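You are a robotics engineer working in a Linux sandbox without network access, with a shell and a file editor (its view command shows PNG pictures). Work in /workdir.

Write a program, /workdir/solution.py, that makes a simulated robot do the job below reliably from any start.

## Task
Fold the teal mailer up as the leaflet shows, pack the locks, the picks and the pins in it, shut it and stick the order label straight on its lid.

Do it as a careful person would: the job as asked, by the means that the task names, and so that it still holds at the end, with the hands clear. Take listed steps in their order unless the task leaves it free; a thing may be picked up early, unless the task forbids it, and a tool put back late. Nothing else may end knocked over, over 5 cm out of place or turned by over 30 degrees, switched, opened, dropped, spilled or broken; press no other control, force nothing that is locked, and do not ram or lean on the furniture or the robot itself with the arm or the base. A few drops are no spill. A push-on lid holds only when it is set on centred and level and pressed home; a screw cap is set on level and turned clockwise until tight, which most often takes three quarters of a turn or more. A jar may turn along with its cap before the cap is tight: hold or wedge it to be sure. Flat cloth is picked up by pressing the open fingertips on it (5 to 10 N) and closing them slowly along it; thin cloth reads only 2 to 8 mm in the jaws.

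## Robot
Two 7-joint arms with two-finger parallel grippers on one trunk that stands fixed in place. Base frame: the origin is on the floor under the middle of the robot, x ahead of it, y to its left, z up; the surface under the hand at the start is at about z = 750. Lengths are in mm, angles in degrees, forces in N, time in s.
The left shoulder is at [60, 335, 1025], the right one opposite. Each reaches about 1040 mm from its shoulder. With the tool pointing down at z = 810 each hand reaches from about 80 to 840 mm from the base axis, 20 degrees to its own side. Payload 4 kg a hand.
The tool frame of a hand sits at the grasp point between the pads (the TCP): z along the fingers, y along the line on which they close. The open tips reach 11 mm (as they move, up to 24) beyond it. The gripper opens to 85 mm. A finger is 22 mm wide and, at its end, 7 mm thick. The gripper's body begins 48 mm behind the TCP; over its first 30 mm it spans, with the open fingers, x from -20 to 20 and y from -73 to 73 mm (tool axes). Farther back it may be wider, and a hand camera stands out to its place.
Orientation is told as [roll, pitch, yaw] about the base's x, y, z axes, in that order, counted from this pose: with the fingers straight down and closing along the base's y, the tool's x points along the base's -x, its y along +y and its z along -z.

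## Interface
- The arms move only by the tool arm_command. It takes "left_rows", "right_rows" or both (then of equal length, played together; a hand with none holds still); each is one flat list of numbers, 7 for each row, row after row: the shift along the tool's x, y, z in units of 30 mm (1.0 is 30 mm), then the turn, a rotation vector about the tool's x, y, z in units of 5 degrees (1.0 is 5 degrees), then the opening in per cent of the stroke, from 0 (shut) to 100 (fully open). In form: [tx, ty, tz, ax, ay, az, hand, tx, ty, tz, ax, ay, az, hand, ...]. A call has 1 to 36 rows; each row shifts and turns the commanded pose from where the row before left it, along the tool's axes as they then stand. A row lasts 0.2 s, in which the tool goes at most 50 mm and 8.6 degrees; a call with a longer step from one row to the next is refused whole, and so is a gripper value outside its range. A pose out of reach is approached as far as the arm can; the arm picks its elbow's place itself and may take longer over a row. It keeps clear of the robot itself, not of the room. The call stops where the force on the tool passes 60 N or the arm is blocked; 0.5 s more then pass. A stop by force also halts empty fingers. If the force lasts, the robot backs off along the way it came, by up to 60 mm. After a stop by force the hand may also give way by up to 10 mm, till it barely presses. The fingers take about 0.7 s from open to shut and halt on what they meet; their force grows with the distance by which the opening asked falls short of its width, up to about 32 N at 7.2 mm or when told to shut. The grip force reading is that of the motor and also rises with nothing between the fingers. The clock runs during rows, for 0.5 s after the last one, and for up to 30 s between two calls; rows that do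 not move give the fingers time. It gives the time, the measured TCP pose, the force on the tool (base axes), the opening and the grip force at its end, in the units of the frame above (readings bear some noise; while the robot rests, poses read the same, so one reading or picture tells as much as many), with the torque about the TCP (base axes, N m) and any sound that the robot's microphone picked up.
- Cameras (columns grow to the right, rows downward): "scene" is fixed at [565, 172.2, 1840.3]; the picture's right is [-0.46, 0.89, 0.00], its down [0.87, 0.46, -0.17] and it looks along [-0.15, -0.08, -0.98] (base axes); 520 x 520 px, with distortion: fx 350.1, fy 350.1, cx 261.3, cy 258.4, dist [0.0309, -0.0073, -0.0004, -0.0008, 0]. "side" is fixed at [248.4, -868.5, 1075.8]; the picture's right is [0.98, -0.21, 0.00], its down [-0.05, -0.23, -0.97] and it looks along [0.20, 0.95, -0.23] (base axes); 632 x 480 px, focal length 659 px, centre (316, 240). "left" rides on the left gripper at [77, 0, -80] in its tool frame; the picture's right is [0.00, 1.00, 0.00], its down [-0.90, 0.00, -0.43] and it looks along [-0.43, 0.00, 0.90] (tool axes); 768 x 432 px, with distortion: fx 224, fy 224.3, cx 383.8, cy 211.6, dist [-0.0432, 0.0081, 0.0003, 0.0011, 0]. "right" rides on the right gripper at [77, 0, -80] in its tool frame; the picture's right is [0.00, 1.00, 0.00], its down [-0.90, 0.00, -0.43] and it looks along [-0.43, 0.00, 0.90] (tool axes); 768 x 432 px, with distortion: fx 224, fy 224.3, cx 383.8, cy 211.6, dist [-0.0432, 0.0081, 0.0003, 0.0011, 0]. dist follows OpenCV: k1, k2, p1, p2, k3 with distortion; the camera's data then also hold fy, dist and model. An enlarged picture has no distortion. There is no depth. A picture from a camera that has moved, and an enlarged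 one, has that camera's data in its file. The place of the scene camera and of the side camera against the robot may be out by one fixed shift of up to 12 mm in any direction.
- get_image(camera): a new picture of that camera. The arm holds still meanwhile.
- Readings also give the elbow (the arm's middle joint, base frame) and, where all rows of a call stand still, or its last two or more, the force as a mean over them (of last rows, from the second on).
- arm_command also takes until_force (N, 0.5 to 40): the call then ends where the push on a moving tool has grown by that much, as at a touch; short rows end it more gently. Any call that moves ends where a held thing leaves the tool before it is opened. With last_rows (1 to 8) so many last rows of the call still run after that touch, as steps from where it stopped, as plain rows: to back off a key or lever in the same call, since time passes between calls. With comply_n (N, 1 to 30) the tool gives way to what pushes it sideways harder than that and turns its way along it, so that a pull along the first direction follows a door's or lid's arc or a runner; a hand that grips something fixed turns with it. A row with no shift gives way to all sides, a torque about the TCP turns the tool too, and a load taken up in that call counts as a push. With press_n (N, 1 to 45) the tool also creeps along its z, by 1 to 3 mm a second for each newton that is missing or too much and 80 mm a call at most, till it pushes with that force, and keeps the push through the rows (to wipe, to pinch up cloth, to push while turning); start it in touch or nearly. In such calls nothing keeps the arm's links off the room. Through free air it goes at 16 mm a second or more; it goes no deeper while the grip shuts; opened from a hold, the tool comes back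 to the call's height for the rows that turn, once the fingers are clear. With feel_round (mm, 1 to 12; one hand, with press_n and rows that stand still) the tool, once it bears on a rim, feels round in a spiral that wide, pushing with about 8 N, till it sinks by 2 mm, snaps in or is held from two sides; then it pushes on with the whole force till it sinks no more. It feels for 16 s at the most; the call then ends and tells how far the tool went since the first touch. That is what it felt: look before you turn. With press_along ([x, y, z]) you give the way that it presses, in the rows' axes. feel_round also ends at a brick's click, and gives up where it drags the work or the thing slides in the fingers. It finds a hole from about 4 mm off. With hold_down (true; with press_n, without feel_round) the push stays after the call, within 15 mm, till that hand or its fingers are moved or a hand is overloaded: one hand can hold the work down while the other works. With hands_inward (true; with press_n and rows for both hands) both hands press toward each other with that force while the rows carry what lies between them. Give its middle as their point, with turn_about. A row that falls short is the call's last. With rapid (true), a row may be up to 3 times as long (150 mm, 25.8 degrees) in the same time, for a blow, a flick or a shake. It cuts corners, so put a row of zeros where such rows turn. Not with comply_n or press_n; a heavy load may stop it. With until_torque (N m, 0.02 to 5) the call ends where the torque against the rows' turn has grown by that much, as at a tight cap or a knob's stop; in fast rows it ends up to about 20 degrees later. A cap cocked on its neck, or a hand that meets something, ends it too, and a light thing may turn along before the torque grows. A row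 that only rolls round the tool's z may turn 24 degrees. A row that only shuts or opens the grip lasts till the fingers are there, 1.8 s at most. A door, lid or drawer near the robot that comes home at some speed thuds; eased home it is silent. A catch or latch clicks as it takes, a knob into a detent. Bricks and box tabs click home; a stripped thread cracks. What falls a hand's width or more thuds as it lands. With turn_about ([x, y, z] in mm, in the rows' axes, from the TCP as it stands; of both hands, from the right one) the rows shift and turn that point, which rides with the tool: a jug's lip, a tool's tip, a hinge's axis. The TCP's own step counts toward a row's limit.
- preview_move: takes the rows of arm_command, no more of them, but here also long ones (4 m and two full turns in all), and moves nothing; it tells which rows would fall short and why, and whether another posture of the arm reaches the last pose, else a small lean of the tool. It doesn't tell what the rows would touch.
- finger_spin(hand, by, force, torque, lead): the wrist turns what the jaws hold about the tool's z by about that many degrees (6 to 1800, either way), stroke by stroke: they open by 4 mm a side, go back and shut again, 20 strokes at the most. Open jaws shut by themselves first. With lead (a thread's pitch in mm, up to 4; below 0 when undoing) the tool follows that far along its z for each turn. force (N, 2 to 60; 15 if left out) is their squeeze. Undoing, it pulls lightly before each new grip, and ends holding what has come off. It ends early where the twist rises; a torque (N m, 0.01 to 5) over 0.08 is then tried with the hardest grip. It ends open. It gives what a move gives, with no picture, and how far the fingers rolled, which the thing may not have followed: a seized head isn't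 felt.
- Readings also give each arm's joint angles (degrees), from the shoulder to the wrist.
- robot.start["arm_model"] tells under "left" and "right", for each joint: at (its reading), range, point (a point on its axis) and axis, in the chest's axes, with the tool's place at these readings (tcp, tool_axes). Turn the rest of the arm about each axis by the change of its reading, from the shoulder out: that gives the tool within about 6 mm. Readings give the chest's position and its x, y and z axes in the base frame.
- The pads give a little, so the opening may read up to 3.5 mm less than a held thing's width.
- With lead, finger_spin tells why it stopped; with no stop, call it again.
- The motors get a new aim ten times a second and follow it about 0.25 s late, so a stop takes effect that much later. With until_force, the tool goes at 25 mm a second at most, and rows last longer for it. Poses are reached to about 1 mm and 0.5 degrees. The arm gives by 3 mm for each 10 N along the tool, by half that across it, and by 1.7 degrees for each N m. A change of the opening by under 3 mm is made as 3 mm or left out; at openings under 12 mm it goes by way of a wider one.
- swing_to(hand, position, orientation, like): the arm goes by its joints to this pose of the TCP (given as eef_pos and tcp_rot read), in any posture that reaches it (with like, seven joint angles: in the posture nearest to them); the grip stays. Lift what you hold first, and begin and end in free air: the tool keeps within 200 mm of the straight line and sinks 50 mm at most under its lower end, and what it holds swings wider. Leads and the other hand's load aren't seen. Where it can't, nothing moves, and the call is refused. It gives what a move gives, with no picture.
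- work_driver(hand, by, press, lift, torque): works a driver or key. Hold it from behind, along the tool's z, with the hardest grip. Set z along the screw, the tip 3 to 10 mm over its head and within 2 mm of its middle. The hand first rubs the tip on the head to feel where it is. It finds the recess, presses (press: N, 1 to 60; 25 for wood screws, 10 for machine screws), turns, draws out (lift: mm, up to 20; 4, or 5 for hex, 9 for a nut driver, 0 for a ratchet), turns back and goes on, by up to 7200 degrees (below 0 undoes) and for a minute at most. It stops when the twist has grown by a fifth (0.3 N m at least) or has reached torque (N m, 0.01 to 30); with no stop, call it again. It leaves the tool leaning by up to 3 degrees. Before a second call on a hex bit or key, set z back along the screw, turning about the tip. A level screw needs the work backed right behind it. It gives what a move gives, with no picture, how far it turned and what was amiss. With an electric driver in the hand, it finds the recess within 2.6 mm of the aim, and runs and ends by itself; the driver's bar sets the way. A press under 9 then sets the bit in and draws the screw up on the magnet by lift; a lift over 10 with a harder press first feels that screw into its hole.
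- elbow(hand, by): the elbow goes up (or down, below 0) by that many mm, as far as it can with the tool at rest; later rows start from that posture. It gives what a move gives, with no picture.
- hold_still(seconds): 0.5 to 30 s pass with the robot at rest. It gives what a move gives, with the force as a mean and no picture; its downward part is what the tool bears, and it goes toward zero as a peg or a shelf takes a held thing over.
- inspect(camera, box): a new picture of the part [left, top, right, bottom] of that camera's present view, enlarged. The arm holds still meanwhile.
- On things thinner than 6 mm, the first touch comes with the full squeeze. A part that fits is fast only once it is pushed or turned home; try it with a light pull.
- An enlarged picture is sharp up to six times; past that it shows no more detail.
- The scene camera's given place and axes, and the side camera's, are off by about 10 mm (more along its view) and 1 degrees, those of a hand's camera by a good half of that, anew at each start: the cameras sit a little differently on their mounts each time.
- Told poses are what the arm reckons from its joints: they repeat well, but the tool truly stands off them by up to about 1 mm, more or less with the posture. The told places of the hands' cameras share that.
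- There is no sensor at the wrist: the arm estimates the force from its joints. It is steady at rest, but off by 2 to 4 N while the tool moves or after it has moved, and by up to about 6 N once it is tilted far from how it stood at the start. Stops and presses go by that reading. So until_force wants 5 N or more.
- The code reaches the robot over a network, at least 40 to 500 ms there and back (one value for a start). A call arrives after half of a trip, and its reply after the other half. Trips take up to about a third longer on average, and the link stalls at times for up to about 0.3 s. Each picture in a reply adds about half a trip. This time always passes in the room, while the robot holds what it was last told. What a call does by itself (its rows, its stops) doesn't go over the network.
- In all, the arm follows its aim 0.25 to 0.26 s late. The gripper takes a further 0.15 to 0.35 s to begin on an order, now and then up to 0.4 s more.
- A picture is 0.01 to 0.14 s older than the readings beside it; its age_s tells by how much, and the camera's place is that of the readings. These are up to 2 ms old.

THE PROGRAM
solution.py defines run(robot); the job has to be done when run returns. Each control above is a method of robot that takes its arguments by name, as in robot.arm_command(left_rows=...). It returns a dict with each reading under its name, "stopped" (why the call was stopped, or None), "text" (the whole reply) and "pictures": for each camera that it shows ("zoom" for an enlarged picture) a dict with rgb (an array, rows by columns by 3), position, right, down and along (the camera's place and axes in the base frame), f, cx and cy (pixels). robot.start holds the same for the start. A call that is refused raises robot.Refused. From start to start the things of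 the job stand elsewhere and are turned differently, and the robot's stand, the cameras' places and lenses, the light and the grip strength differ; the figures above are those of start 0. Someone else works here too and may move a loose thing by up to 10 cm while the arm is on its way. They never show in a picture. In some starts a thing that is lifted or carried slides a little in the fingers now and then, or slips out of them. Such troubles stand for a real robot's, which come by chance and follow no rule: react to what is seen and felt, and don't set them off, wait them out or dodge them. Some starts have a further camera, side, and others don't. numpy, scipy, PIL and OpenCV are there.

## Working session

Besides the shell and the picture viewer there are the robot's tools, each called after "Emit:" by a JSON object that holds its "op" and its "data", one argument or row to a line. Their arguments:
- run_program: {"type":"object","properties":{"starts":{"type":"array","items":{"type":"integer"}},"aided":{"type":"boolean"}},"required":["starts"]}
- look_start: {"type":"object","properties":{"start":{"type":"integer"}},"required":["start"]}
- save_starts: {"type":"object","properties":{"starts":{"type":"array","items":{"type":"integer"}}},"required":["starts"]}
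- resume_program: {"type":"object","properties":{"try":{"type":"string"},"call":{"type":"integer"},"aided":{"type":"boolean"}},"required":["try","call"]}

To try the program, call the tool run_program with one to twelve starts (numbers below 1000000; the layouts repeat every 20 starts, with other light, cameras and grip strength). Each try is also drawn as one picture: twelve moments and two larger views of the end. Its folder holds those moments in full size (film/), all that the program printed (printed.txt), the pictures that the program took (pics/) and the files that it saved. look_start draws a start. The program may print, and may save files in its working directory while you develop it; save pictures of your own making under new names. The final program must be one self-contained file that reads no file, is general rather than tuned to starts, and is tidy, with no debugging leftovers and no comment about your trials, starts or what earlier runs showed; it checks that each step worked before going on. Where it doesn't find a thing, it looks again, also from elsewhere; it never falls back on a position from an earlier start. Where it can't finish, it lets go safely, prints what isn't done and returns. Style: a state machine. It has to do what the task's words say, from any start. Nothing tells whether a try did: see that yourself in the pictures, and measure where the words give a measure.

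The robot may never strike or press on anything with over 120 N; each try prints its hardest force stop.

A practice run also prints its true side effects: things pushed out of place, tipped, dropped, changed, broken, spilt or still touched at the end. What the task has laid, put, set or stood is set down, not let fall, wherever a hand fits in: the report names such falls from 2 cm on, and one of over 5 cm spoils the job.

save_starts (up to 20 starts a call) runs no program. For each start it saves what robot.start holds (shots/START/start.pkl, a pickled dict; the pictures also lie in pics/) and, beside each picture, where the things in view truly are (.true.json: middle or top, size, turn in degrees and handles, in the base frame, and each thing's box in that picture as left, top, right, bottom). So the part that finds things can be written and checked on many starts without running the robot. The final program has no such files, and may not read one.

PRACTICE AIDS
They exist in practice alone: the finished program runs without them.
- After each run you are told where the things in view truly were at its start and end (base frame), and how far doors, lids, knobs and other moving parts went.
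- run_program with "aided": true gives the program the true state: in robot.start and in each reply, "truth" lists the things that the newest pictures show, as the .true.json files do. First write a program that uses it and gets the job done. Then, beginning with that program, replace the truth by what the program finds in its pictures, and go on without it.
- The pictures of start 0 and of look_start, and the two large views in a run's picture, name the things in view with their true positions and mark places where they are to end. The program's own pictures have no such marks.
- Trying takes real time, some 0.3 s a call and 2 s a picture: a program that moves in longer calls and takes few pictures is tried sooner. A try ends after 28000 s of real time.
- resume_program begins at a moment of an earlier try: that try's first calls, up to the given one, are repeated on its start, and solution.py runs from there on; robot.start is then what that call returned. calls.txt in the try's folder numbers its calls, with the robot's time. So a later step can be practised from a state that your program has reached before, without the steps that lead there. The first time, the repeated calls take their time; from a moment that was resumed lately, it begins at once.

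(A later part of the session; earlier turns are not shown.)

```bash
cd /workdir; cat src/e_fold.py
```

```text
class Folder(Finder):
    """Folding the blank up into an open box."""

    def lift_edge(self, side, axes, touch, inward, force, holder):
        """Jams the fingertips against a flap's cut edge and rises with it, while the other hand holds the blank.

        touch(angle) is the fingertips' place when the flap stands at that angle. Let go,
        the flap stays up a little; the fingers end on the bench, ready to get under it."""
        force *= 1 + 0.15 * self.attempt
        braced = {-side: [pushing(holder, holder.push - force * inward)]}
        offset = W * self.sound(side, Aim(touch(0) - 6 * inward, axes))
        for _ in range(4):
            self.move({side: [Aim(touch(0) + offset, axes, 0, force * inward - 3 * W)], **braced}, 4)
            miss = (self.tip(side) - touch(0) - offset) @ inward
            offset += miss * inward
            if abs(miss) < 0.6 or offset @ inward > 7:
                break
        if offset @ inward < 7:  # otherwise the flap is up already
            self.move({side: [Aim(touch(angle) + offset, axes, 0,
                                  force * inward + W * ramp(angle, (0, -3), (3, force / 4), (20, 0), (45, -3)))
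                              for angle in range(0, 46, 3)], **braced}, 4)
        outside = touch(0) - 10 * inward
        self.move({side: [Aim(outside + W * max(self.tip(side)[2], 3), axes), Aim(outside + 3 * W, axes)], -side: [holder]}, 12)

    def fold_front(self):
        """Raises the front wall and bends it well over, so that it springs back to upright."""
        flat, upright = leaning(-40, 0, -U), leaning(0, 1, -V)
        holder, finger, low = aims_with(flat), aims_with(upright), resting(flat)

        def touch(angle):
            return vec(22, -WALL_V - 11 - 55 * cos(angle) - HALF * sin(angle), 53 * sin(angle))

        def behind(angle):
            if angle <= 90:
                return finger(*under(touch(angle)))
            force = ramp(angle, (134, 4), (144, 14))
            return finger(22, -WALL_V - 11 - HALF * sin(angle) - 42 * cos(angle), HALF - HALF * cos(angle) + 42 * sin(angle),
                          0, force * sin(angle), force * cos(angle))

        self.fly({LEFT: holder(30, -5, 25), RIGHT: finger(22, -124, 20)})
        self.move({LEFT: [holder(30, -5, low, 0, 0, -38)]}, 8)
        self.lift_edge(RIGHT, upright, touch, V, 21, holder(30, -5, low, 0, 0, -38))
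        self.move({LEFT: [holder(30, -5, 20), holder(0, 32, 20)]}, 20)
        self.move({LEFT: [holder(0, 32, low), holder(0, 32, low, 0, -3, -30)]}, 10)
        self.move({RIGHT: [behind(angle) for angle in (*range(15, 136, 8), 138, 141, 144, 147, 150, 152)]}, 10)
        self.arms.wait(5 + 3 * self.attempt)
        self.move({RIGHT: [behind(angle) for angle in range(142, 64, -15)] + [finger(22, -110, 90)]}, 20)
        self.move({LEFT: [holder(0, 32, 20), holder(-100, 32, 150)]})
        self.observe({"front": 88, "left front ear": -28, "right front ear": -28})
        self.check("front", 78, 110)

    def hold_floor(self):
        """Presses the floor to the bench with the right hand."""
        if RIGHT not in self.holds:
            axes = leaning(10, 0, U)
            aim = Aim(vec(-15, -1, resting(axes)), axes)
            self.fly({RIGHT: shifted(aim, 15 * W)})
            self.keep(RIGHT, "floor", pushing(aim, -30 * W), [shifted(aim, 20 * W), shifted(aim, vec(60, -10, 130))])
            self.move({RIGHT: [self.held(RIGHT)]}, 8)

    def crease_lid(self):
        """Lifts the lid by its left wing and pushes it upright, which leaves it standing open enough to be gripped."""
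        outward = unit([-0.33, 0.944, 0])
        upright = leaning(*-outward[:2], outward)

        def touch(angle):
            return vec(-97, 107 + 87.3 * cos(angle) + HALF * sin(angle), 85 * sin(angle)) + 11 * outward

        def behind(angle):
            return Aim(under(touch(angle)), leaning(-ramp(angle, (25, 0), (70, 20)), 0, outward))

        self.hold_floor()
        self.fly({LEFT: Aim(touch(0) + 7 * outward + 15 * W, upright)})
        self.lift_edge(LEFT, upright, touch, -outward, 13, self.held(RIGHT))
        self.move({LEFT: [behind(angle) for angle in range(0, 105, 8)]}, 12)
        self.move({LEFT: [behind(80), behind(60), shifted(behind(50), vec(-20, 20, 80))]}, 25)
        self.observe({"lid": 45})
        self.check("lid", 25, 80)

    @staticmethod
    def on_lid(wall, lean, up=58.0, gap=0.0, push=(0, 0, 0)):
        """The left hand's grip on the lid's edge, for a back wall at that angle and a lid leaning back by `lean`."""
        tilt = turn(U, -lean)
        hinge = vec(0, WALL_V + WALL_HEIGHT * cos(wall), HALF + WALL_HEIGHT * sin(wall))
        return Aim(hinge + tilt @ (-68, 0, up), tilt @ leaning(-45, 0, U), gap, vec(*push))

    def grip_lid(self, wall):
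        """Gathers the lid upright in the closing jaws, presses it on its hinge and returns how far up it they are."""
        seen = self.on_lid(self.angle("back"), 90 - self.angle("back") - self.angle("lid")).tip + (-10, -3, 3)
        last = self.on_lid(wall, 0)

        def closing(share, gap):
            return self.on_lid(wall, wall / 2 * (1 - share), gap=gap)._replace(tip=seen + share * (last.tip - seen))

        self.fly({LEFT: drawn_back(shifted(closing(0, STROKE), -35 * U), 60)})
        self.move({LEFT: [closing(0, STROKE)]})
        self.move({LEFT: [closing(0.5, 55), closing(0.9, 23), closing(1, 14), last, last, last]}, 18)
        self.move({LEFT: [pushing(last, -20 * W)]}, 4)
        self.check_grip(LEFT, "lid")
        return 58 + self.tip(LEFT)[2] - last.tip[2]

    def keep_lid(self, lean, up):
        """Holds the back wall upright by the lid, which leans back out of the other hand's way."""
        slack = partial(self.on_lid, 72, 52, up)
        self.keep(LEFT, "lid", self.on_lid(88, lean, up, push=(0, -1, -16)),
                  [self.on_lid(88, lean, up), slack(), slack(34), slack(60), shifted(slack(60), -80 * U)], back=70, lid=-30)
        self.box.state.update(back=88, lid=2 - lean)
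        self.move({LEFT: [self.held(LEFT)]}, 12)

    def hold_lid(self):
        if not self.holding(LEFT, "lid"):
            self.hold_front(RIGHT)
            self.keep_lid(40, self.grip_lid(88))
        self.let_go(RIGHT)

    def fold_back(self):
        """Grips the lid and uses it as a handle to raise the back wall and bend it well over."""
        def raising(wall):
            return self.on_lid(wall, ramp(wall, (first, 0), (first + 30, 0), (max(90, first + 40), 25), (135, 28)), up, push=(
                0, ramp(wall, (0, 0), (70, -3), (90, -4), (135, 2)), ramp(wall, (45, 1), (70, -8), (90, -18), (135, -15))))

        self.hold_floor()
        first = 0 if self.angle("back") < 25 else 88
        up = self.grip_lid(first)
        self.move({LEFT: [raising(wall) for wall in range(first + 2, 93, 9)]}, 10)
        self.let_go(RIGHT)
        self.move({LEFT: [raising(wall) for wall in (100, 110, 117, 123, 129, 133)]}, 10)
        self.arms.wait(3 + 2 * self.attempt)
        self.move({LEFT: [self.on_lid(wall, lean, up, push=(0, 0, -16)) for wall, lean in ((120, 34), (105, 42))]}, 10)
        self.keep_lid(52, up)
        self.observe({"back": 88})
        self.check("back", 78, 118)

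    def pinch(self, side, part, aim, way_in, down):
        """Comes down over a wall with open jaws, shuts them on it and keeps it pressed to the bench."""
        spread = aim._replace(gap=38)
        self.fly({side: shifted(spread, way_in)})
        self.move({side: [spread]}, 25)
        self.keep(side, part, pushing(aim, -down * W), [aim, regapped(aim, 38), shifted(spread, way_in)])
        self.move({side: [aim._replace(gap=21), aim, aim, aim, self.held(side)]}, 7)
        self.check_grip(side, part, high=13)

    def hold_front(self, side):
        """Holds the front wall in that hand, and frees the other. The wall leans out, so that its ears clear the floor."""
        if not self.holding(side, "front wall"):
            if self.holding(LEFT, "lid"):
                self.let_go(LEFT)
                self.observe({"back": 70, "lid": -30})
            self.pinch(side, "front wall", Aim(vec(45 * side, -WALL_V - 2, 20), leaning(6 * side, -6, side * U)),
                       vec(12 * side, -4, 90), 4)
            self.box.state["front"] = 85
        self.let_go(-side)

    def fold_ear(self, side, wall):
        """Sweeps one ear of the front or back wall inward, far past square, while the other hand holds the box."""
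        if (side, wall) == (RIGHT, "back"):
            self.hold_lid()
        else:
            self.hold_front(-side)
        end, lean, first, camera = (1, 40, 0, V / 5 - side * U) if wall == "back" else (-1, 20, -25, side * U)
        ear, axes = f"{HAND[side]} {wall} ear", leaning(lean * side, 0, camera)
        up = vec(0, end * cos(self.angle(wall)), sin(self.angle(wall)))
        inward, outward = end * np.cross(U, up), side * U
        root = vec(85 * side, WALL_V * end, HALF) + up * (5 + 11 * sin(lean))

        def behind(angle):
            away = outward * sin(angle) - inward * cos(angle)
            tip = root + 33 * (outward * cos(angle) + inward * sin(angle)) + away * (HALF + half_breadth(axes, away))
            return Aim(vec(*tip[:2], max(tip[2], 6 + 11 * sin(lean))), axes)

        start = shifted(behind(first), vec(4 * side, 16 * end, 0))
        clear = shifted(start, vec(4 * side, 14 * min(end, 0), 0))
        self.fly({side: drawn_back(clear, 110)})
        self.move({side: [clear, start]})
        self.move({side: [behind(angle) for angle in np.linspace(first, 158, 14)]}, 14)
        if self.arms.lag(side) > 12:
            raise Setback(f"the {ear} is jammed")
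        self.arms.wait(3 + 2 * self.attempt)
        self.move({side: [behind(angle) for angle in (137, 116, 95, 75)] + [drawn_back(behind(75), 60)]}, 20)
        self.observe({ear: 86}, ahead=-40 * end)
        self.check(ear, 55)

    def raise_side(self, side):
        """Lifts a side flap's end, then grips it and pulls the outer wall upright; it springs back part way."""
        outer, top, inner = (f"{HAND[side]} {part}" for part in ("outer", "top", "inner"))
        if side == LEFT:
            self.hold_front(RIGHT)
        else:
            self.hold_lid()
            self.observe()
        upright = leaning(-side, 0, -side * U)
        finger = aims_with(upright)

        def touch(angle):
            return vec(side * (158 + 57 * cos(angle) + HALF * sin(angle)), -25, 55 * sin(angle))

        def grip(u, w, gap=0):
            return Aim(vec(side * u, -12, w), leaning(0, 0, V), gap)

        def raising(wall, gap=0):
            return grip(88 + WALL_HEIGHT * cos(wall) + ramp(wall, (0, 4.6), (90, 0)), 26.5 + WALL_HEIGHT * sin(wall), gap)

        if self.angle(outer) < 25:
            self.fly({side: finger(221 * side, -25, 15)})
            self.lift_edge(side, upright, touch, -side * U, 8, pushing(self.held(-side), -14 * W))
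            self.move({side: [finger(*under(touch(angle))) for angle in range(0, 97, 12)]}, 14)
            self.move({side: [finger(205 * side, -25, 42), finger(205 * side, -25, 80)]})
            self.fly({side: grip(175, 80, 64)}, 80)
            self.move({side: [grip(175, 26, 64)]})
            self.move({side: [grip(160, 26, 38), grip(149, 26, 13), *[grip(148, 26)] * 3]}, 8)
            self.check_grip(side, "side flap")
            self.move({side: [raising(wall) for wall in range(10, 91, 10)]}, 11)
            self.move({side: [raising(70), raising(60, 42), raising(55, 60), grip(125, 115, 60)]}, 25)
            self.observe({outer: 42, top: 15, inner: 10})
        self.check(outer, 25, 80)

    @staticmethod
    def slanting(side, lean):
        """Axes that lean out to the side, and a little away from the robot so that the wrist stays bent."""
        return leaning(side * lean, max(lean, 0) / 3, V)

    def iron_side(self, side):
        """Bends a side flap over close to the wall's top and presses on that, so that both creases there give."""
        def finger(u, w, lean, inward=0, down=0):
            return Aim(vec(side * u, -12, w), self.slanting(side, lean), 0, vec(-side * inward, 0, -down))

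        self.fly({side: finger(190, 55, 25)}, 125)
        if self.angle(HAND[side] + " inner") < 45:
            raising, bending = ((150, 48), (115, 62), (97, 68)), ((90, 69, 22, 3, 3), (86, 66, 22, 4, 7))
        else:  # the flap is bent over already, and has to be caught lower down
            raising, bending = ((150, 32), (115, 46), (97, 56)), ((94, 63, 25), (88, 63, 22, 3, 5))
        self.move({side: [finger(u, w, 25) for u, w in raising]}, 14)
        self.move({side: [finger(*key) for key in (*bending, (86, 62, 20, 5, 15), (86, 60, 14, 4, 23), (86, 59, 2, 2, 29),
                                                   (86, 58, -8, 0, 30))]}, 1.7)
        self.arms.wait(2)
        self.move({side: [finger(82, 62, -8), finger(95, 75, 0), finger(150, 120, 15)]}, 15)

    def lock_side(self, side):
        """Squeezes the doubled wall, strokes its tab down into the floor's slot and presses it home from above."""
        def astride(w, gap, force=0):
            return Aim(vec(side * WALL_U, -12, w), leaning(0, 0, V), gap, -force * W)

        self.move({side: [astride(15, 15), regapped(astride(15, 15), 7.5)]})
        self.move({side: [astride(9, 7.5, 20)]}, 3)
        low = astride(self.tip(side)[2], 7.5)
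        self.move({side: [low, regapped(low, 38)]})
        self.move({side: [astride(80, 38), regapped(astride(80, 38), 0), astride(66, 0)]})
        self.move({side: [astride(58, 0, 30)]}, 4)
        self.move({side: [astride(90, 0)]})

    def roll_side(self, side):
        """Rolls a side flap over the ears and locks it. The jaws stay near the fold, so that both its creases bend."""
        outer, top, inner = (f"{HAND[side]} {part}" for part in ("outer", "top", "inner"))
        if side == RIGHT:
            self.hold_lid()
        else:
            self.pinch(RIGHT, "right wall", Aim(vec(WALL_U, -12, 28), leaning(0, 0, V)), 60 * W, 8)
            self.observe()

        def jaws(lean, gap, u, w):
            """Open jaws whose outer pad ends at u, w."""
            return Aim(vec(side * (u - gap / 2 * cos(lean)), -12, w + gap / 2 * sin(lean)), self.slanting(side, lean), gap)

        self.iron_side(side)
        self.fly({side: jaws(30, 45, 215, 100)}, 120)
        self.move({side: [jaws(30, 45, 205, 50)]})
        self.move({side: [jaws(*key) for key in ((30, 45, 150, 48), (30, 45, 120, 47), (30, 45, 92, 46), (20, 42, 91, 40),
                                                 (10, 40, 91, 34), (0, 38, 91, 28), (0, 32, 91, 14), (0, 23, 92, 14), (0, 15, 91, 15))]}, 9)
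        self.lock_side(side)
        self.let_go(-side)
        self.box.state.update({"back": 89, "front": 89, top: 90, inner: 90})
        self.observe({outer: 90, "lid": -30})
        if self.angle(outer) < 80:
            self.box.state.update({top: 45, inner: 55})
            raise Setback(f"the {HAND[side]} wall did not lock")
        walls = {"front": 90, "back": 90, outer: 90, top: 90, inner: 90, f"{HAND[side]} front ear": 90, f"{HAND[side]} back ear": 90}
        self.box.state.update(walls)
        self.locked.update(walls)

    def make_room(self):
        """Slides the box away from the leaflet's stand, and from the robot if it is too near for the lid."""
        wanted = self.place.moved(vec(-50, np.clip(EASY_X - 30 - self.place.origin[0], -55, 55), 0))
        shift = self.box.frame.to_local(wanted.origin)
        if np.linalg.norm(shift) > 15:
            grip = Aim(vec(WALL_U, -12, 28), leaning(0, 0, V))
            self.pinch(RIGHT, "right wall", grip, 60 * W, 0)
            self.move({RIGHT: [grip, shifted(grip, shift)]}, 10)
            self.box.frame = self.box.frame.moved(shift)
            del self.holds[RIGHT]
            self.move({RIGHT: [regapped(grip, 38), shifted(regapped(grip, 38), 60 * W)]})
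            self.observe()
```

```bash
cd /workdir; cat src/f_pack.py src/g_shut.py src/h_label.py src/z_run.py; cat dev/mk2.py
```

```text
class Packer(Folder):
    """Putting the goods into the box."""

    def pinpoint(self, thing, views, radius):
        """Fits one of the goods, starting within that radius of where it is thought to be; its height takes two views."""
        self.sight.search(thing, views, radius, np.arange(-90, 90, 10), 3)
        return self.sight.fit(thing, views, {"x": 4, "y": 4, "z": 6 if len(views) > 1 else 1, "yaw": 8}, (5, 3, 2)) > 0.55

    def spot(self, thing):
        """Looks for one of the goods to the left of the mailer, then over the rest of the bench."""
        home = Frame(*self.place.origin, AHEAD)
        for u, v, w in ((-390, 30, 230), (-200, 0, 260), (-450, 130, 280), (-330, -60, 280)):
            self.arms.fly(home, {LEFT: Aim(vec(u, v, w), leaning(0, 0, V), STROKE)}, 160)
            view = self.sight.view("left")
            for place in self.sight.blobs(view, thing.colour, BENCH_Z + BOARD_HEIGHT + 12):
                thing.frame = Frame(*place + 4 * W, 0)
                if self.pinpoint(thing, [view], 9):
                    return
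        raise Setback(f"the {thing.name} are not in sight")

    def take(self, thing, span, across=0):
        """Grips one of the goods by its sides or, turned across, by its ends, after a last look from just above it."""
        for _ in range(3):
            before = thing.frame
            outward = bearing(before.origin - SHOULDER[LEFT]) - 45
            frame = Frame(*before.origin, outward + wrap(before.yaw + across - outward, 180))
            views = []
            for v, height in ((50, 110), (-30, 70)):
                self.arms.fly(frame, {LEFT: Aim(vec(0, v, 55), leaning(0, 0, U), STROKE)}, height)
                views.append(self.sight.view("left"))
            if not self.pinpoint(thing, views, 12):
                self.spot(thing)
            elif np.linalg.norm(thing.frame.origin - before.origin) < 15:
                break
        else:
            raise Setback(f"the {thing.name} do not stay in place")
        frame = Frame(*thing.frame.origin, frame.yaw + wrap(thing.frame.yaw + across - frame.yaw, 180))
        around, play = Aim(-9 * W, leaning(0, 0, U), span), 9 if self.attempt == 1 else 18
        self.arms.move(frame, {LEFT: [shifted(regapped(around, span + play), up * W) for up in (45, 20, 0)]}, 14)
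        if self.arms.lag(LEFT) > 3.5:
            raise Setback(f"the fingers find no room beside the {thing.name}")
        self.arms.move(frame, {LEFT: [regapped(around, span - 2.5)]})
        self.check_grip(LEFT, thing.name, span - 2.2, span + 4)
        self.loads[LEFT] = frame.aim_to_base(regapped(around, span - 2.5))

    def put_down(self, side, aim):
        """Sets a carried thing down at an aim in the base frame."""
        self.arms.fly(BASE, {side: shifted(aim, 15 * W)}, 100)
        self.arms.move(BASE, {side: [aim]}, 8)
        del self.loads[side]
        self.arms.move(BASE, {side: [regapped(aim, aim.gap + 20), drawn_back(regapped(aim, aim.gap + 20), 70)]}, 20)

    def set_apart(self, thing, length, height):
        """Takes one of the goods by its ends and sets it on the free bench beside the mailer."""
        self.take(thing, length, 90)
        aside = regapped(Aim(self.box.frame.to_base((-185, 0, height - 9)), leaning(0, 0, U), length), length - 2.5)
        self.put_down(LEFT, aside)
        self.spot(thing)

    def pack(self, name):
        """Carries one of the goods over the wall and sets it down on the box's floor."""
        thing, (_, (length, width, height), u) = self.goods[name], GOODS[name]
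        self.spot(thing)
        if not self.is_packed(thing):
            if self.attempt == 2:
                self.set_apart(thing, length, height)
            self.take(thing, width)
            # Beside a wall the hand leans toward the middle; between two others the fingertips stay above them.
            lean = -18 * np.sign(u) if abs(u) > 20 else 0
            low = CARD + 1 + (7 * cos(lean) + width / 2 * abs(sin(lean)) if lean else 10)
            down = regapped(Aim(vec(u, 3, low), leaning(lean, 0, -V), width), width - 2.5)
            self.fly({LEFT: Aim(vec(-160, 0, 50), leaning(0, 0, -V), down.gap)}, 50)
            self.move({LEFT: [Aim(vec(-160, 0, 85), leaning(0, 0, -V), down.gap), down._replace(tip=vec(u, 3, 90))]})
            if not self.carries():
                raise Setback(f"the {name} slipped out of the fingers")
            self.move({LEFT: [shifted(down, 25 * W), shifted(down, 10 * W), down]}, 15)
            del self.loads[LEFT]
            free = regapped(down, width + 5)
            self.move({LEFT: [free, drawn_back(free, 25), shifted(drawn_back(free, 25), 60 * W)]}, 25)
            self.fly({LEFT: Aim(vec(u / 2, 25, 125), leaning(0, 0, -V), STROKE)})
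            thing.frame = self.box.frame.moved(vec(u, 3, CARD + height), 90)
            if not (self.pinpoint(thing, [self.sight.view("left")], 15) and self.is_packed(thing)):
                raise Setback(f"the {name} are not seen in the box")

    def carries(self):
        return LEFT in self.loads and self.arms.reading(LEFT, "opening") > self.loads[LEFT].gap + 0.3

    def is_packed(self, thing):
        u, v, w = self.box.frame.to_local(thing.frame.origin)
        return abs(u) < 70 and abs(v) < 35 and w < 45


class Closer(Packer):
    """Creasing the lid's flaps and shutting the lid with all three inside the box."""

    HINGE = vec(0, 52.5, 56.8)
    PUSH_AT = 65.0  # how far from its hinge a finger pushes the lid shut

    def by_lid(self, u, ahead, up, axes, gap=0.0):
        """An aim so far in front of the upright lid and so far above its hinge."""
        return Aim(self.HINGE + (u, -ahead, up), axes, gap)

    def take_lid(self):
        """Holds the lid upright in the left hand."""
        if LEFT not in self.holds:
            self.observe({"lid": self.angle("lid")})
            lean = 1 - self.angle("lid")
            grip, halfway, upright = (shifted(self.on_lid(89, lean * share, 48), 9 * U) for share in (1, 0.5, 0))
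            self.fly({LEFT: drawn_back(regapped(grip, STROKE), 90)})
            self.move({LEFT: [regapped(grip, STROKE), grip, halfway, upright]})
            self.check_grip(LEFT, "lid")
            self.keep(LEFT, "lid", upright, [regapped(upright, 50), drawn_back(regapped(upright, 50), 75)], lid=-20)
            self.box.state["lid"] = 1

    def crease_tuck(self):
        """Bends the tuck far forward, close by the hand that holds the lid so as not to twist it."""
        axes = leaning(25, 0, V)

        def behind(angle):
            return self.by_lid(-15, 32 * sin(angle) - HALF * cos(angle) + ramp(angle, (70, -11), (110, 11)),
                               100 + 32 * cos(angle) + HALF * sin(angle) + ramp(angle, (0, 0), (70, 3)), axes)

        self.take_lid()
        self.fly({RIGHT: self.by_lid(-15, -30, 132, axes)}, 230)
        self.move({RIGHT: [behind(angle) for angle in np.linspace(0, 145, 12)]}, 12)
        self.arms.wait(2 + 2 * self.attempt)
        self.move({RIGHT: [behind(130), behind(110), behind(90), self.by_lid(10, 30, 170, axes),
                           self.by_lid(130, 30, 170, axes)]}, 25)
        self.observe({"tuck": 75}, ahead=60, lean=55)
        self.check("tuck", 55, 110)

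    def by_wing(self, side, ahead, out, gap=0.0):
        """Jaws that come from the side, their front pad so far ahead of the lid and so far out from the wing's crease."""
        return self.by_lid(side * (83.5 + out), ahead - gap / 2, 46 + 0.3 * max(out, 0), leaning(55 * side, 0, -side * U), gap)

    def double_wing(self, side):
        """Pushes a wing forward, slides narrowing jaws over it and the lid, and stays shut on the two."""
        at = partial(self.by_wing, side)
        self.move({side: [at(*key) for key in ((-9, 28), (8, 28), (22, 20), (32, 8), (32, -4), (28, -14))]}, 12)
        self.move({side: [at(28, -4), at(28, 36), *[at(30, 36, 54)] * 3]}, 20)
        self.move({side: [at(*key) for key in ((30, 12, 50), (29, 0, 44), (26, -14, 36), (19, -24, 26), (14, -30, 16.5),
                                               (14, -30, 16.5))]}, 10)
        way_out = [at(*key) for key in ((14, -30, 18), (14, -30, 18), (18, -26, 24), (22, -15, 32), (24, 0, 38), (24, 20, 40),
                                        (24, 70, 40), (0, 130, 40))]
        self.keep(side, "wing", self.by_lid(53 * side, HALF, 46, way_out[0].axes), way_out, **{HAND[side] + " wing": 100})
        self.move({side: [self.held(side)] * 4})
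        self.check_grip(side, "lid with its wing", 4.2, 14)
        self.box.state[HAND[side] + " wing"] = 170

    def crease_wings(self):
        """Each hand in turn holds the lid while the other creases a wing; the right hand keeps hold of it."""
        self.take_lid()
        self.fly({RIGHT: self.by_wing(RIGHT, -30, 90)})
        self.move({RIGHT: [self.by_wing(RIGHT, -25, 28)]})
        self.double_wing(RIGHT)
        self.let_go(LEFT)
        self.move({LEFT: [*[self.by_wing(LEFT, -45, 70)] * 3, self.by_wing(LEFT, -45, 28)]})
        self.double_wing(LEFT)
        self.let_go(LEFT)
        self.box.state["lid"] = 1
        self.observe()

    def hold_wall(self):
        """Presses on top of the left wall, outside the lid's way."""
        aim = Aim(vec(-91.8, -10, 56.9), leaning(-22, 0, -U))
        self.fly({LEFT: shifted(aim, 10 * W)})
        self.keep(LEFT, "left wall", pushing(aim, -30 * W), [shifted(aim, 10 * W), shifted(aim, vec(-70, 0, 80))])
        self.move({LEFT: [self.held(LEFT)]}, 7)

    def fork(self, opening, lean, gap):
        """Open jaws whose rear pad ends on the lid, which stands open by that angle; `lean` is toward the robot."""
        ahead, up = self.lid_point(opening) + gap / 2 * vec(cos(lean), -sin(lean))
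        return self.by_lid(10, ahead, up, leaning(0, -lean, U), gap)

    def lid_point(self, opening):
        return self.PUSH_AT * vec(cos(opening), sin(opening)) + HALF * vec(-sin(opening), cos(opening))

    def tucking(self, opening, tuck, lever=24):
        """The fork whose front pad, so far from the tuck's crease, also holds the tuck bent to that angle."""
        slope = opening - tuck
        span = (100 * vec(cos(opening), sin(opening)) + lever * vec(cos(slope), sin(slope))
                + HALF * vec(-sin(slope), cos(slope)) - self.lid_point(opening))
        return self.fork(opening, -bearing(span), np.linalg.norm(span))

    def shut_lid(self):
        """One finger pushes the lid down while the other steers the tuck in behind the front wall."""
        self.hold_wall()
        self.let_go(RIGHT)
        if self.angle("lid") < 20:
            first, astride = 115, self.by_lid(10, 40 - STROKE / 2, self.PUSH_AT, leaning(0, 0, U), STROKE)
        else:
            first = max(90 - self.angle("lid"), 35)
            astride = self.fork(first + 5, 0, STROKE)
        self.fly({RIGHT: astride}, 210)
        self.move({RIGHT: [self.fork(opening, 0, STROKE) for opening in np.linspace(first, 35, 9)]}, 12)
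        self.move({RIGHT: [self.fork(35, 0, 70), *(self.tucking(*key) for key in (
            (35, 80), (35, 97), (35, 114), (35, 114), (28, 114), (19, 112), (14, 107, 18), (9, 102, 12)))]}, 5)
        self.move({RIGHT: [self.fork(*key) for key in ((8, 11, 42), (7, 9, 47), (6, 7, 52), (4, 5, 57), (2, 5, 57))]}, 4)
        self.move({RIGHT: [pushing(self.fork(0, 5, 57), -12 * W)]}, 2)
        self.arms.wait(1 + 3 * self.attempt)
        self.move({RIGHT: [shifted(self.fork(0, 5, 57), 9 * W)]}, 2)
        self.move({RIGHT: [shifted(self.fork(0, 5, 57), 80 * W)]}, 20)
        self.let_go(LEFT)
        self.observe({"lid": 91, "tuck": 90, "left wing": 90, "right wing": 90})
        self.check("lid", 76)


class Labeller(Closer):
    """Taking the label from its feeder and sticking it on the lid."""

    LID_TOP = 57.0
    LABEL_ON_LID = vec(19.5, 1, LID_TOP)

    def fetch_label(self):
        """Slides the right hand's jaws over the label's free edge from the side, shuts them and peels it off."""
        self.label.colour = "bright"
        self.locate_label(15 + 60 * self.attempt)
        frame, axes = self.label.frame, leaning(85, 0, V)
        spread, shut = aims_with(axes, 21), aims_with(axes)
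        self.arms.fly(frame, {RIGHT: spread(75, -25, 1)}, 150)
        self.arms.move(frame, {RIGHT: [spread(27, -25, 0.5), *[shut(27, -25, 0.5)] * 4]}, 10)
        self.loads[RIGHT] = frame.aim_to_base(shut(27, -25, 0.5))
        self.arms.move(frame, {RIGHT: [shut(27, -25, 10), shut(27, -22, 30), shut(27, -22, 70)]}, 4)

    def see_label(self, expected, pitch, radius):
        """Fits the label over the teal lid from above; returns whether it is there."""
        self.fly({LEFT: Aim(vec(-20, 0, 140), leaning(-35, 0, U), STROKE)}, 140)
        view = self.sight.view("left")
        self.label.colour, self.label.frame, self.label.state["pitch"] = "not teal", expected, pitch
        self.sight.search(self.label, [view], radius, np.arange(-30, 31, 3), 2)
        self.sight.fit(self.label, [view], {"x": 3, "y": 3, "z": 3, "yaw": 4}, (8, 4, 3))
        return view.evidence("teal")[self.label.cover(view)].mean() < -0.4

    def lay_label(self):
        """Holds the label over the lid, corrects its place by sight, and lowers it under a finger of the left hand."""
        self.observe()
        axes, finger = leaning(70, 0, V), aims_with(leaning(0, 0, -U))
        shut, spread = aims_with(axes), aims_with(axes, 17)
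        # The hand is steered in a frame that is moved until the label hangs straight over its place.
        wanted, frame = self.box.frame.moved(self.LABEL_ON_LID + (-2, 0, 27)), self.box.frame
        self.arms.fly(frame, {RIGHT: shut(42, -24, 100)}, 140)
        for _ in range(3):
            if not self.see_label(wanted, -25, 24):
                del self.loads[RIGHT]
                raise Setback("the label is not in the fingers", "fetch the label")
            twist, shift = wrap(wanted.yaw - self.label.frame.yaw), (wanted.origin - self.label.frame.origin) * (1, 1, 0)
            pivot = self.label.frame.origin
            frame = Frame(*(pivot + turn(W, twist) @ (frame.origin - pivot) + shift), frame.yaw + twist)
            self.arms.move(frame, {RIGHT: [shut(42, -24, 100)]}, 8)
            if abs(twist) < 2 and np.linalg.norm(shift) < 3:
                break
        self.arms.move(frame, {RIGHT: [shut(42, -24, 81)]}, 3)
        self.fly({LEFT: finger(-5, -10, 85)}, 130)
        self.arms.move(frame, {RIGHT: [*[spread(42, -24, 81)] * 3, spread(44, -24, 74)]}, 3)
        del self.loads[RIGHT]
        self.move({LEFT: [finger(-5, -10, 66), finger(-5, -10, self.LID_TOP, 0, 0, -12)]}, 4)
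        self.arms.move(frame, {RIGHT: [spread(80, -24, 74)]}, 3)
        self.arms.move(frame, {RIGHT: [spread(130, -24, 90), spread(170, -24, 140)]}, 10)
        self.move({LEFT: [finger(-5, -10, 80)]})
        if not self.see_label(self.box.frame.moved(self.LABEL_ON_LID), 0, 20):
            self.arms.move(frame, {RIGHT: [shut(170, -24, 140)]})
            self.loads[RIGHT] = self.arms.now(RIGHT)
            raise Setback("the label did not stay on the lid")

    def press_label(self):
        """Presses the label down all over, from the end that already sticks, and checks how it and the lid sit."""
        finger = aims_with(leaning(0, 0, -U))
        spots = [self.LABEL_ON_LID + (u, v, 0) for u in (-33, -11, 11, 33) for v in (0, 24, -24)]
        self.fly({LEFT: finger(*spots[0] + 12 * W)}, 80)
        self.move({LEFT: [aim for spot in spots for aim in (
            finger(*spot + 10 * W), *[finger(*spot - W, 0, 0, -10)] * 2, finger(*spot + 10 * W))]}, 13)
        self.observe({"lid": 91})
        self.check("lid", 76)
        found = self.see_label(self.box.frame.moved(self.LABEL_ON_LID), 0, 30)
        self.look()
        if not found or abs(wrap(self.label.frame.yaw - self.box.frame.yaw)) > 8:
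            raise Setback("the label is not seen straight on the lid")


class Job(Labeller):
    """The state machine: each state does one step and checks it; a setback repeats it or an earlier one."""

    ATTEMPTS = 4

    def __init__(self, robot):
        super().__init__(robot)
        self.states = {
            "find the blank": self.find_blank,
            "find the label": self.find_label,
            "square the blank up": self.square_up,
            "fold the front wall": self.fold_front,
            "crease the lid": self.crease_lid,
            "fold the back wall": self.fold_back,
            **{f"fold the {HAND[side]} {wall} ear": partial(self.fold_ear, side, wall)
               for side in (RIGHT, LEFT) for wall in ("back", "front")},
            "raise the left side": partial(self.raise_side, LEFT),
            "raise the right side": partial(self.raise_side, RIGHT),
            "roll the right side": partial(self.roll_side, RIGHT),
            "roll the left side": partial(self.roll_side, LEFT),
            "make room": self.make_room,
            **{f"pack the {name}": partial(self.pack, name) for name in GOODS},
            "crease the tuck": self.crease_tuck,
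            "crease the wings": self.crease_wings,
            "shut the lid": self.shut_lid,
            "fetch the label": self.fetch_label,
            "lay the label": self.lay_label,
            "press the label down": self.press_label,
        }
        self.state = next(iter(self.states))

    def free_hands(self, for_good=False):
        """Takes both hands off the mailer without dragging it along; only the label stays in the hand for another go."""
        self.arms.wait(1)
        if not self.carries():
            self.loads.pop(LEFT, None)
        for side in sorted(HAND, key=lambda side: side in self.holds):
            try:
                if side in self.holds:
                    self.let_go(side)
                elif side not in self.loads:
                    now = self.arms.now(side)
                    grips = now.gap > self.arms.poses[side].gap + 1
                    loose = regapped(now, min(now.gap + 25, STROKE)) if grips else now
                    self.arms.move(BASE, {side: [loose, drawn_back(loose, 70 * (now.tip[2] < BENCH_Z + 140))]}, 20)
                elif side == LEFT or for_good:
                    self.put_down(side, self.loads[side])
            except (Setback, self.robot.Refused) as trouble:
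                print(f"While freeing the {HAND[side]} hand: {trouble}")

    def recover(self):
        self.free_hands()
        if self.place is not None:
            self.observe({flap: self.angle(flap) for flap in ("front", "back", "lid", "left outer", "right outer")
                          if flap not in self.locked})

    def run(self):
        order, setbacks, troubled = [*self.states, None], Counter(), False
        while self.state and setbacks[self.state] < self.ATTEMPTS:
            self.attempt = setbacks[self.state]
            try:
                if troubled:
                    self.recover()
                self.states[self.state]()
                self.state, troubled = order[order.index(self.state) + 1], False
            except (Setback, self.robot.Refused) as trouble:
                print(f"Setback in '{self.state}': {trouble}")
                redo = getattr(trouble, "redo", None) or self.state
                setbacks.update({self.state, redo})
                self.state, troubled = redo, True
        if self.state:
            self.free_hands(for_good=True)
            print("Not done:", ", ".join(order[order.index(self.state):-1]))
        else:
            print("The mailer is folded, packed, shut and labelled.")


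def run(robot):
    Job(robot).run()
"""mk2.py final | mk2.py [strict] [stop=state] [from=run_dir:call[:stop[:at]] ...] [extra=file]"""
import sys,glob
src=''.join(open(f).read() for f in sorted(glob.glob('/workdir/src/[a-z]_*.py')))
if 'final' not in sys.argv:
    o=dict(a.split('=',1) for a in sys.argv[1:] if '=' in a); snaps=[]
    for a in sys.argv[1:]:
        if a.startswith('from='):
            r,n,*rest=a[5:].split(':'); rest+=[None,None]
            snaps.append((open(f'/workdir/runs/{r}/snap{int(n):03d}.pkl','rb').read(),rest[0] or o.get('stop'),rest[1] or o.get('at')))
    src+=f"\n_STOP={o.get('stop')!r}\n_STRICT={'strict' in sys.argv}\n_SNAPS={snaps!r}\n"+open('/workdir/dev/hook.py').read()
    if 'extra' in o: src+='\n'+open(o['extra']).read()
open('/workdir/solution.py','w').write(src)
compile(src,'solution.py','exec')
```

```bash
cd /workdir; python3 dev/mk2.py; cat dev/hook.py; tail -5 solution.py
```

```text
# ======== dev hook
import builtins as _b, sys as _sys, pickle as _pk, time as _tm
np.set_printoptions(precision=1,suppress=True,linewidth=200)
def LOG(*a):
    with open('log.txt','a') as f: _b.print(*a,file=f)
def _key(n): return n.replace('teal mailer ','').replace(' wall','').replace('lid wing','wing')
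def _short(n): return n.replace('right ','R').replace('left ','L').replace(' ','_')
class Spy:
    def __init__(s,r,n=0): s.r=r; s.start=r.start; s.Refused=r.Refused; s.n=n; s.seen={}; s.job=None; s.truth={}; s.fresh={}; s.note(r.start,'start')
    def note(s,out,name):
        t={_key(x['name']):x for x in out.get('truth') or []}; s.truth.update(t); s.fresh.update({k:s.n for k in t})
        j=s.job
        if out.get('pictures'):
            pk={k:{**v,'rgb':cv2.imencode('.png',np.asarray(v['rgb'],np.uint8))[1]} for k,v in out['pictures'].items() if k!='side'}
            _pk.dump(dict(pics=pk,truth=dict(s.truth),state=dict(j.box.state) if j else None,mounts={k:v.copy() for k,v in j.sight.mounts.items()} if j else None,where=s.where()),open(f'view{s.n:03d}.pkl','wb'))
        txt=[]
        for k,x in t.items():
            if k=='teal mailer' and j:
                c=j.box.frame.to_local(x['centre']); st=f"box({c[0]:.0f},{c[1]:.0f},{c[2]:.0f};{wrap(x['yaw']-j.box.frame.yaw):.0f})".replace('-0','0')+(f" tilt{x['tilt']}" if x['tilt'] else '')
                key=(tuple(x['centre']),x['yaw'],x['tilt'])
                o=s.seen.get(k)
                if o is None or np.abs(np.subtract(o[0],key[0])).max()>1.5 or abs(o[1]-key[1])>1.5: txt.append(st); s.seen[k]=key
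            elif 'now' in x and x['name'].startswith('teal'):
                if abs(s.seen.get(k,0)-x['now'])>=2.5: txt.append(f"{_short(k)}={x['now']:.0f}"); s.seen[k]=x['now']
            elif k in('locks','pins','picks','order label') and j:
                o=s.seen.get(k); key=(x['centre'],x['yaw'],x['tilt'])
                if o is not None and (np.abs(np.subtract(o[0],key[0])).max()>2.5 or abs(o[1]-key[1])>2.5):
                    c=j.box.frame.to_local(x['centre']); txt.append(f"{k}({c[0]:.0f},{c[1]:.0f},{c[2]:.0f};{wrap(x['yaw']-j.box.frame.yaw):.0f},t{x['tilt']:.0f})"); s.seen[k]=key
                if o is None: s.seen[k]=key
        return ' '.join(sorted(txt))
    def where(s):
        f=_sys._getframe(); out=[]
        while f:
            if isinstance(f.f_locals.get('self'),Job) and f.f_code.co_name not in('run','<lambda>','<listcomp>','move','fly','look','step','observe2'): out.append((f.f_code.co_name,f.f_lineno))
            f=f.f_back
        return out[0][0] if out else ''
    def __getattr__(s,name):
        def call(**kw):
            out=getattr(s.r,name)(**kw); s.n+=1; j=s.job; txt=f'#{s.n} {s.where()}'
            if name=='arm_command':
                old=j.arms.reply; j.arms.reply=out
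                for sd,h in HAND.items():
                    if h+'_rows' in kw:
                        t=j.tip(sd); F=j.box.frame.axes.T@out[h+'_wrist_force']; g=kw[h+'_rows'][-1]*.85
                        txt+=f" {h[0]}[{t[0]:.0f} {t[1]:.0f} {t[2]:.0f}]"+(f" F({F[0]:.0f} {F[1]:.0f} {F[2]:.0f})" if np.abs(F).max()>4.5 else '')+(f" op{out[h+'_opening']:.1f}"+(f"/{out[h+'_finger_force']:.0f}N" if g>1 else '') if out[h+'_opening']>g+.6 and g<75 else '')
                        q=out[h+'_joint angles']
                        if max(abs(q[k]) for k in (0,2,4,6))>165 or q[3]>141 or q[3]<12 or not 4<q[5]<112: txt+=f' q{np.round(q).astype(int).tolist()}'
                j.arms.reply=old
            if name in('arm_command','elbow'):
                old=j.arms.reply; j.arms.reply=out
                for sd,h in HAND.items():
                    p=j.arms.measured(sd); wr=p.tcp-WRIST_TO_TCP*p.axes[:,2]; o=unit(wr-SHOULDER[sd]); e=vec(*out[h+'_elbow'])-SHOULDER[sd]; up=unit(W-o*o[2])
                    sw=math.degrees(math.atan2(e@np.cross(up,o),e@up))
                    if abs(sw-s.seen.get(h,0))>(15 if name!='elbow' else 2): txt+=f' sw{h[0]}={sw:.0f}'; s.seen[h]=sw
                j.arms.reply=old
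            if name!='arm_command': txt+=' '+{'get_image':'look','hold_still':'wait'}.get(name,name)
            extra=['!'+l[:190] for l in out['text'].split('\n') if not l.startswith(('stops so far','left_','right_','chest','time_s','left joints','right joints'))] if name!='get_image' else []
            tr=s.note(out,name)
            if name in('arm_command','elbow','swing_to'):
                with open('joints.txt','a') as f: _b.print(s.n,s.where(),name[:3],*[np.round(out[h+'_joint angles']).astype(int).tolist() for h in HAND.values()],file=f)
            if name in('arm_command','elbow') or extra or tr: LOG(txt,'|',tr,*extra)
            return out
        return call
def _seen(job,spy,tag):
    b=job.box; x=spy.truth.get('teal mailer'); txt=f'  SEEN {tag}'
    if x:
        c=b.frame.to_local(x['centre']); txt+=f" err({c[0]:.1f},{c[1]:.1f};{wrap(x['yaw']-b.frame.yaw):.1f})"
    for k in list(b.panels)[1:]:
        t=spy.truth.get(k,{}).get('now')
        if t is not None and abs(t-b.state[k])>4: txt+=f" {_short(k)}={b.state[k]:.0f}/{t:.0f}"+('' if spy.n-spy.fresh[k]<3 else '?')
    LOG(txt)
_fit=Sight.fit; _T0=_tm.time()
def run(robot):
    global _STOP
    snap=None
    if _SNAPS and robot.start['time_s']>1:
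        snap,_STOP,_AT=min(((_pk.loads(a),b,c) for a,b,c in _SNAPS),key=lambda s:abs(s[0].get('time',robot.start['time_s'])-robot.start['time_s'])+sum(np.linalg.norm(s[0]['poses'][k][0]-robot.start[h+'_eef_pos']) for k,h in HAND.items()))
    spy=Spy(robot,snap['n'] if snap else 0); job=Job(spy); spy.job=job
    def fit(self,thing,*a,**k):
        t0=_tm.process_time(); r=_fit(self,thing,*a,**k); tag=f'{thing.name} {r:.2f} {_tm.process_time()-t0:.1f}s'
        if thing is job.box: _seen(job,spy,tag)
        else:
            x=spy.truth.get({'label':'order label'}.get(thing.name,thing.name)); c=thing.frame.to_local(x['centre'])+(0,0,8*(thing.name!='label')) if x else thing.frame.origin
            LOG('  SEEN',tag,c,f"{wrap((x['yaw'] if x else 0)-thing.frame.yaw,180):.1f}")
        return r
    Sight.fit=fit
    
    if snap:
        job.state=snap['state']; spy.start={**robot.start,'arm_model':snap['model']}; spy.seen=snap['seen']
        job.arms.poses={k:Pose(*v) for k,v in snap['poses'].items()}
        for k,v in snap['mounts'].items(): job.sight.mounts[k][:]=v
        for t in _things(job): t.state.update(snap['things'].get(t.name,{}))
        job.holds={k:Hold(h[3] if len(h)>3 else 'lid' if k<0 else 'front wall',Aim(*h[0]),[Aim(*w) for w in h[1]],h[2]) for k,h in snap['holds'].items()}; job.loads.update({k:Aim(*a) for k,a in snap.get('loads',{}).items()})
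        job.place=Frame(*snap['place']) if snap['place'] else None
        job.__dict__.update(snap['plain'])
        if _AT: job.state=_AT
        for k in HAND:
            m=job.arms.measured(k)
            if k not in job.holds and np.linalg.norm(m.tcp-job.arms.poses[k].tcp)>4: job.arms.poses[k]=m; LOG('pose reset',k)
    states=job.states
    def wrapped(name,f):
        def step():
            LOG(f"== {name} #{spy.n} t={job.arms.reply['time_s']:.0f} try {job.attempt} real={_tm.time()-_T0:.0f}")
            _pk.dump(dict(n=spy.n,time=job.arms.reply['time_s'],state=name,model=spy.start['arm_model'],seen=spy.seen,poses={k:tuple(v) for k,v in job.arms.poses.items()},mounts=job.sight.mounts,things={t.name:t.state for t in _things(job)},
                holds={k:(tuple(h.aim),[tuple(w) for w in h.way_out],h.springs,h.part) for k,h in job.holds.items()},loads={k:tuple(a) for k,a in job.loads.items()},place=(*job.place.origin,job.place.yaw) if job.place else None,
                plain={k:v for k,v in job.__dict__.items() if isinstance(v,(int,float,str,list,set,tuple)) and k!='attempt'}),open(f'snap{spy.n:03d}.pkl','wb'))
            if name==_STOP: raise SystemExit
            try: return f()
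            except (Setback,robot.Refused) as e:
                LOG('SETBACK',e)
                if _STRICT: raise SystemExit
                raise
        return step
    job.states={k:wrapped(k,f) for k,f in states.items()}
    try: job.run()
    except SystemExit: pass
    LOG('time',job.arms.reply['time_s'],f'real={_tm.time()-_T0:.0f}')
def _things(job): return [job.box,job.label,*getattr(job,'goods',{}).values()]
    job.states={k:wrapped(k,f) for k,f in states.items()}
    try: job.run()
    except SystemExit: pass
    LOG('time',job.arms.reply['time_s'],f'real={_tm.time()-_T0:.0f}')
def _things(job): return [job.box,job.label,*getattr(job,'goods',{}).values()]
```

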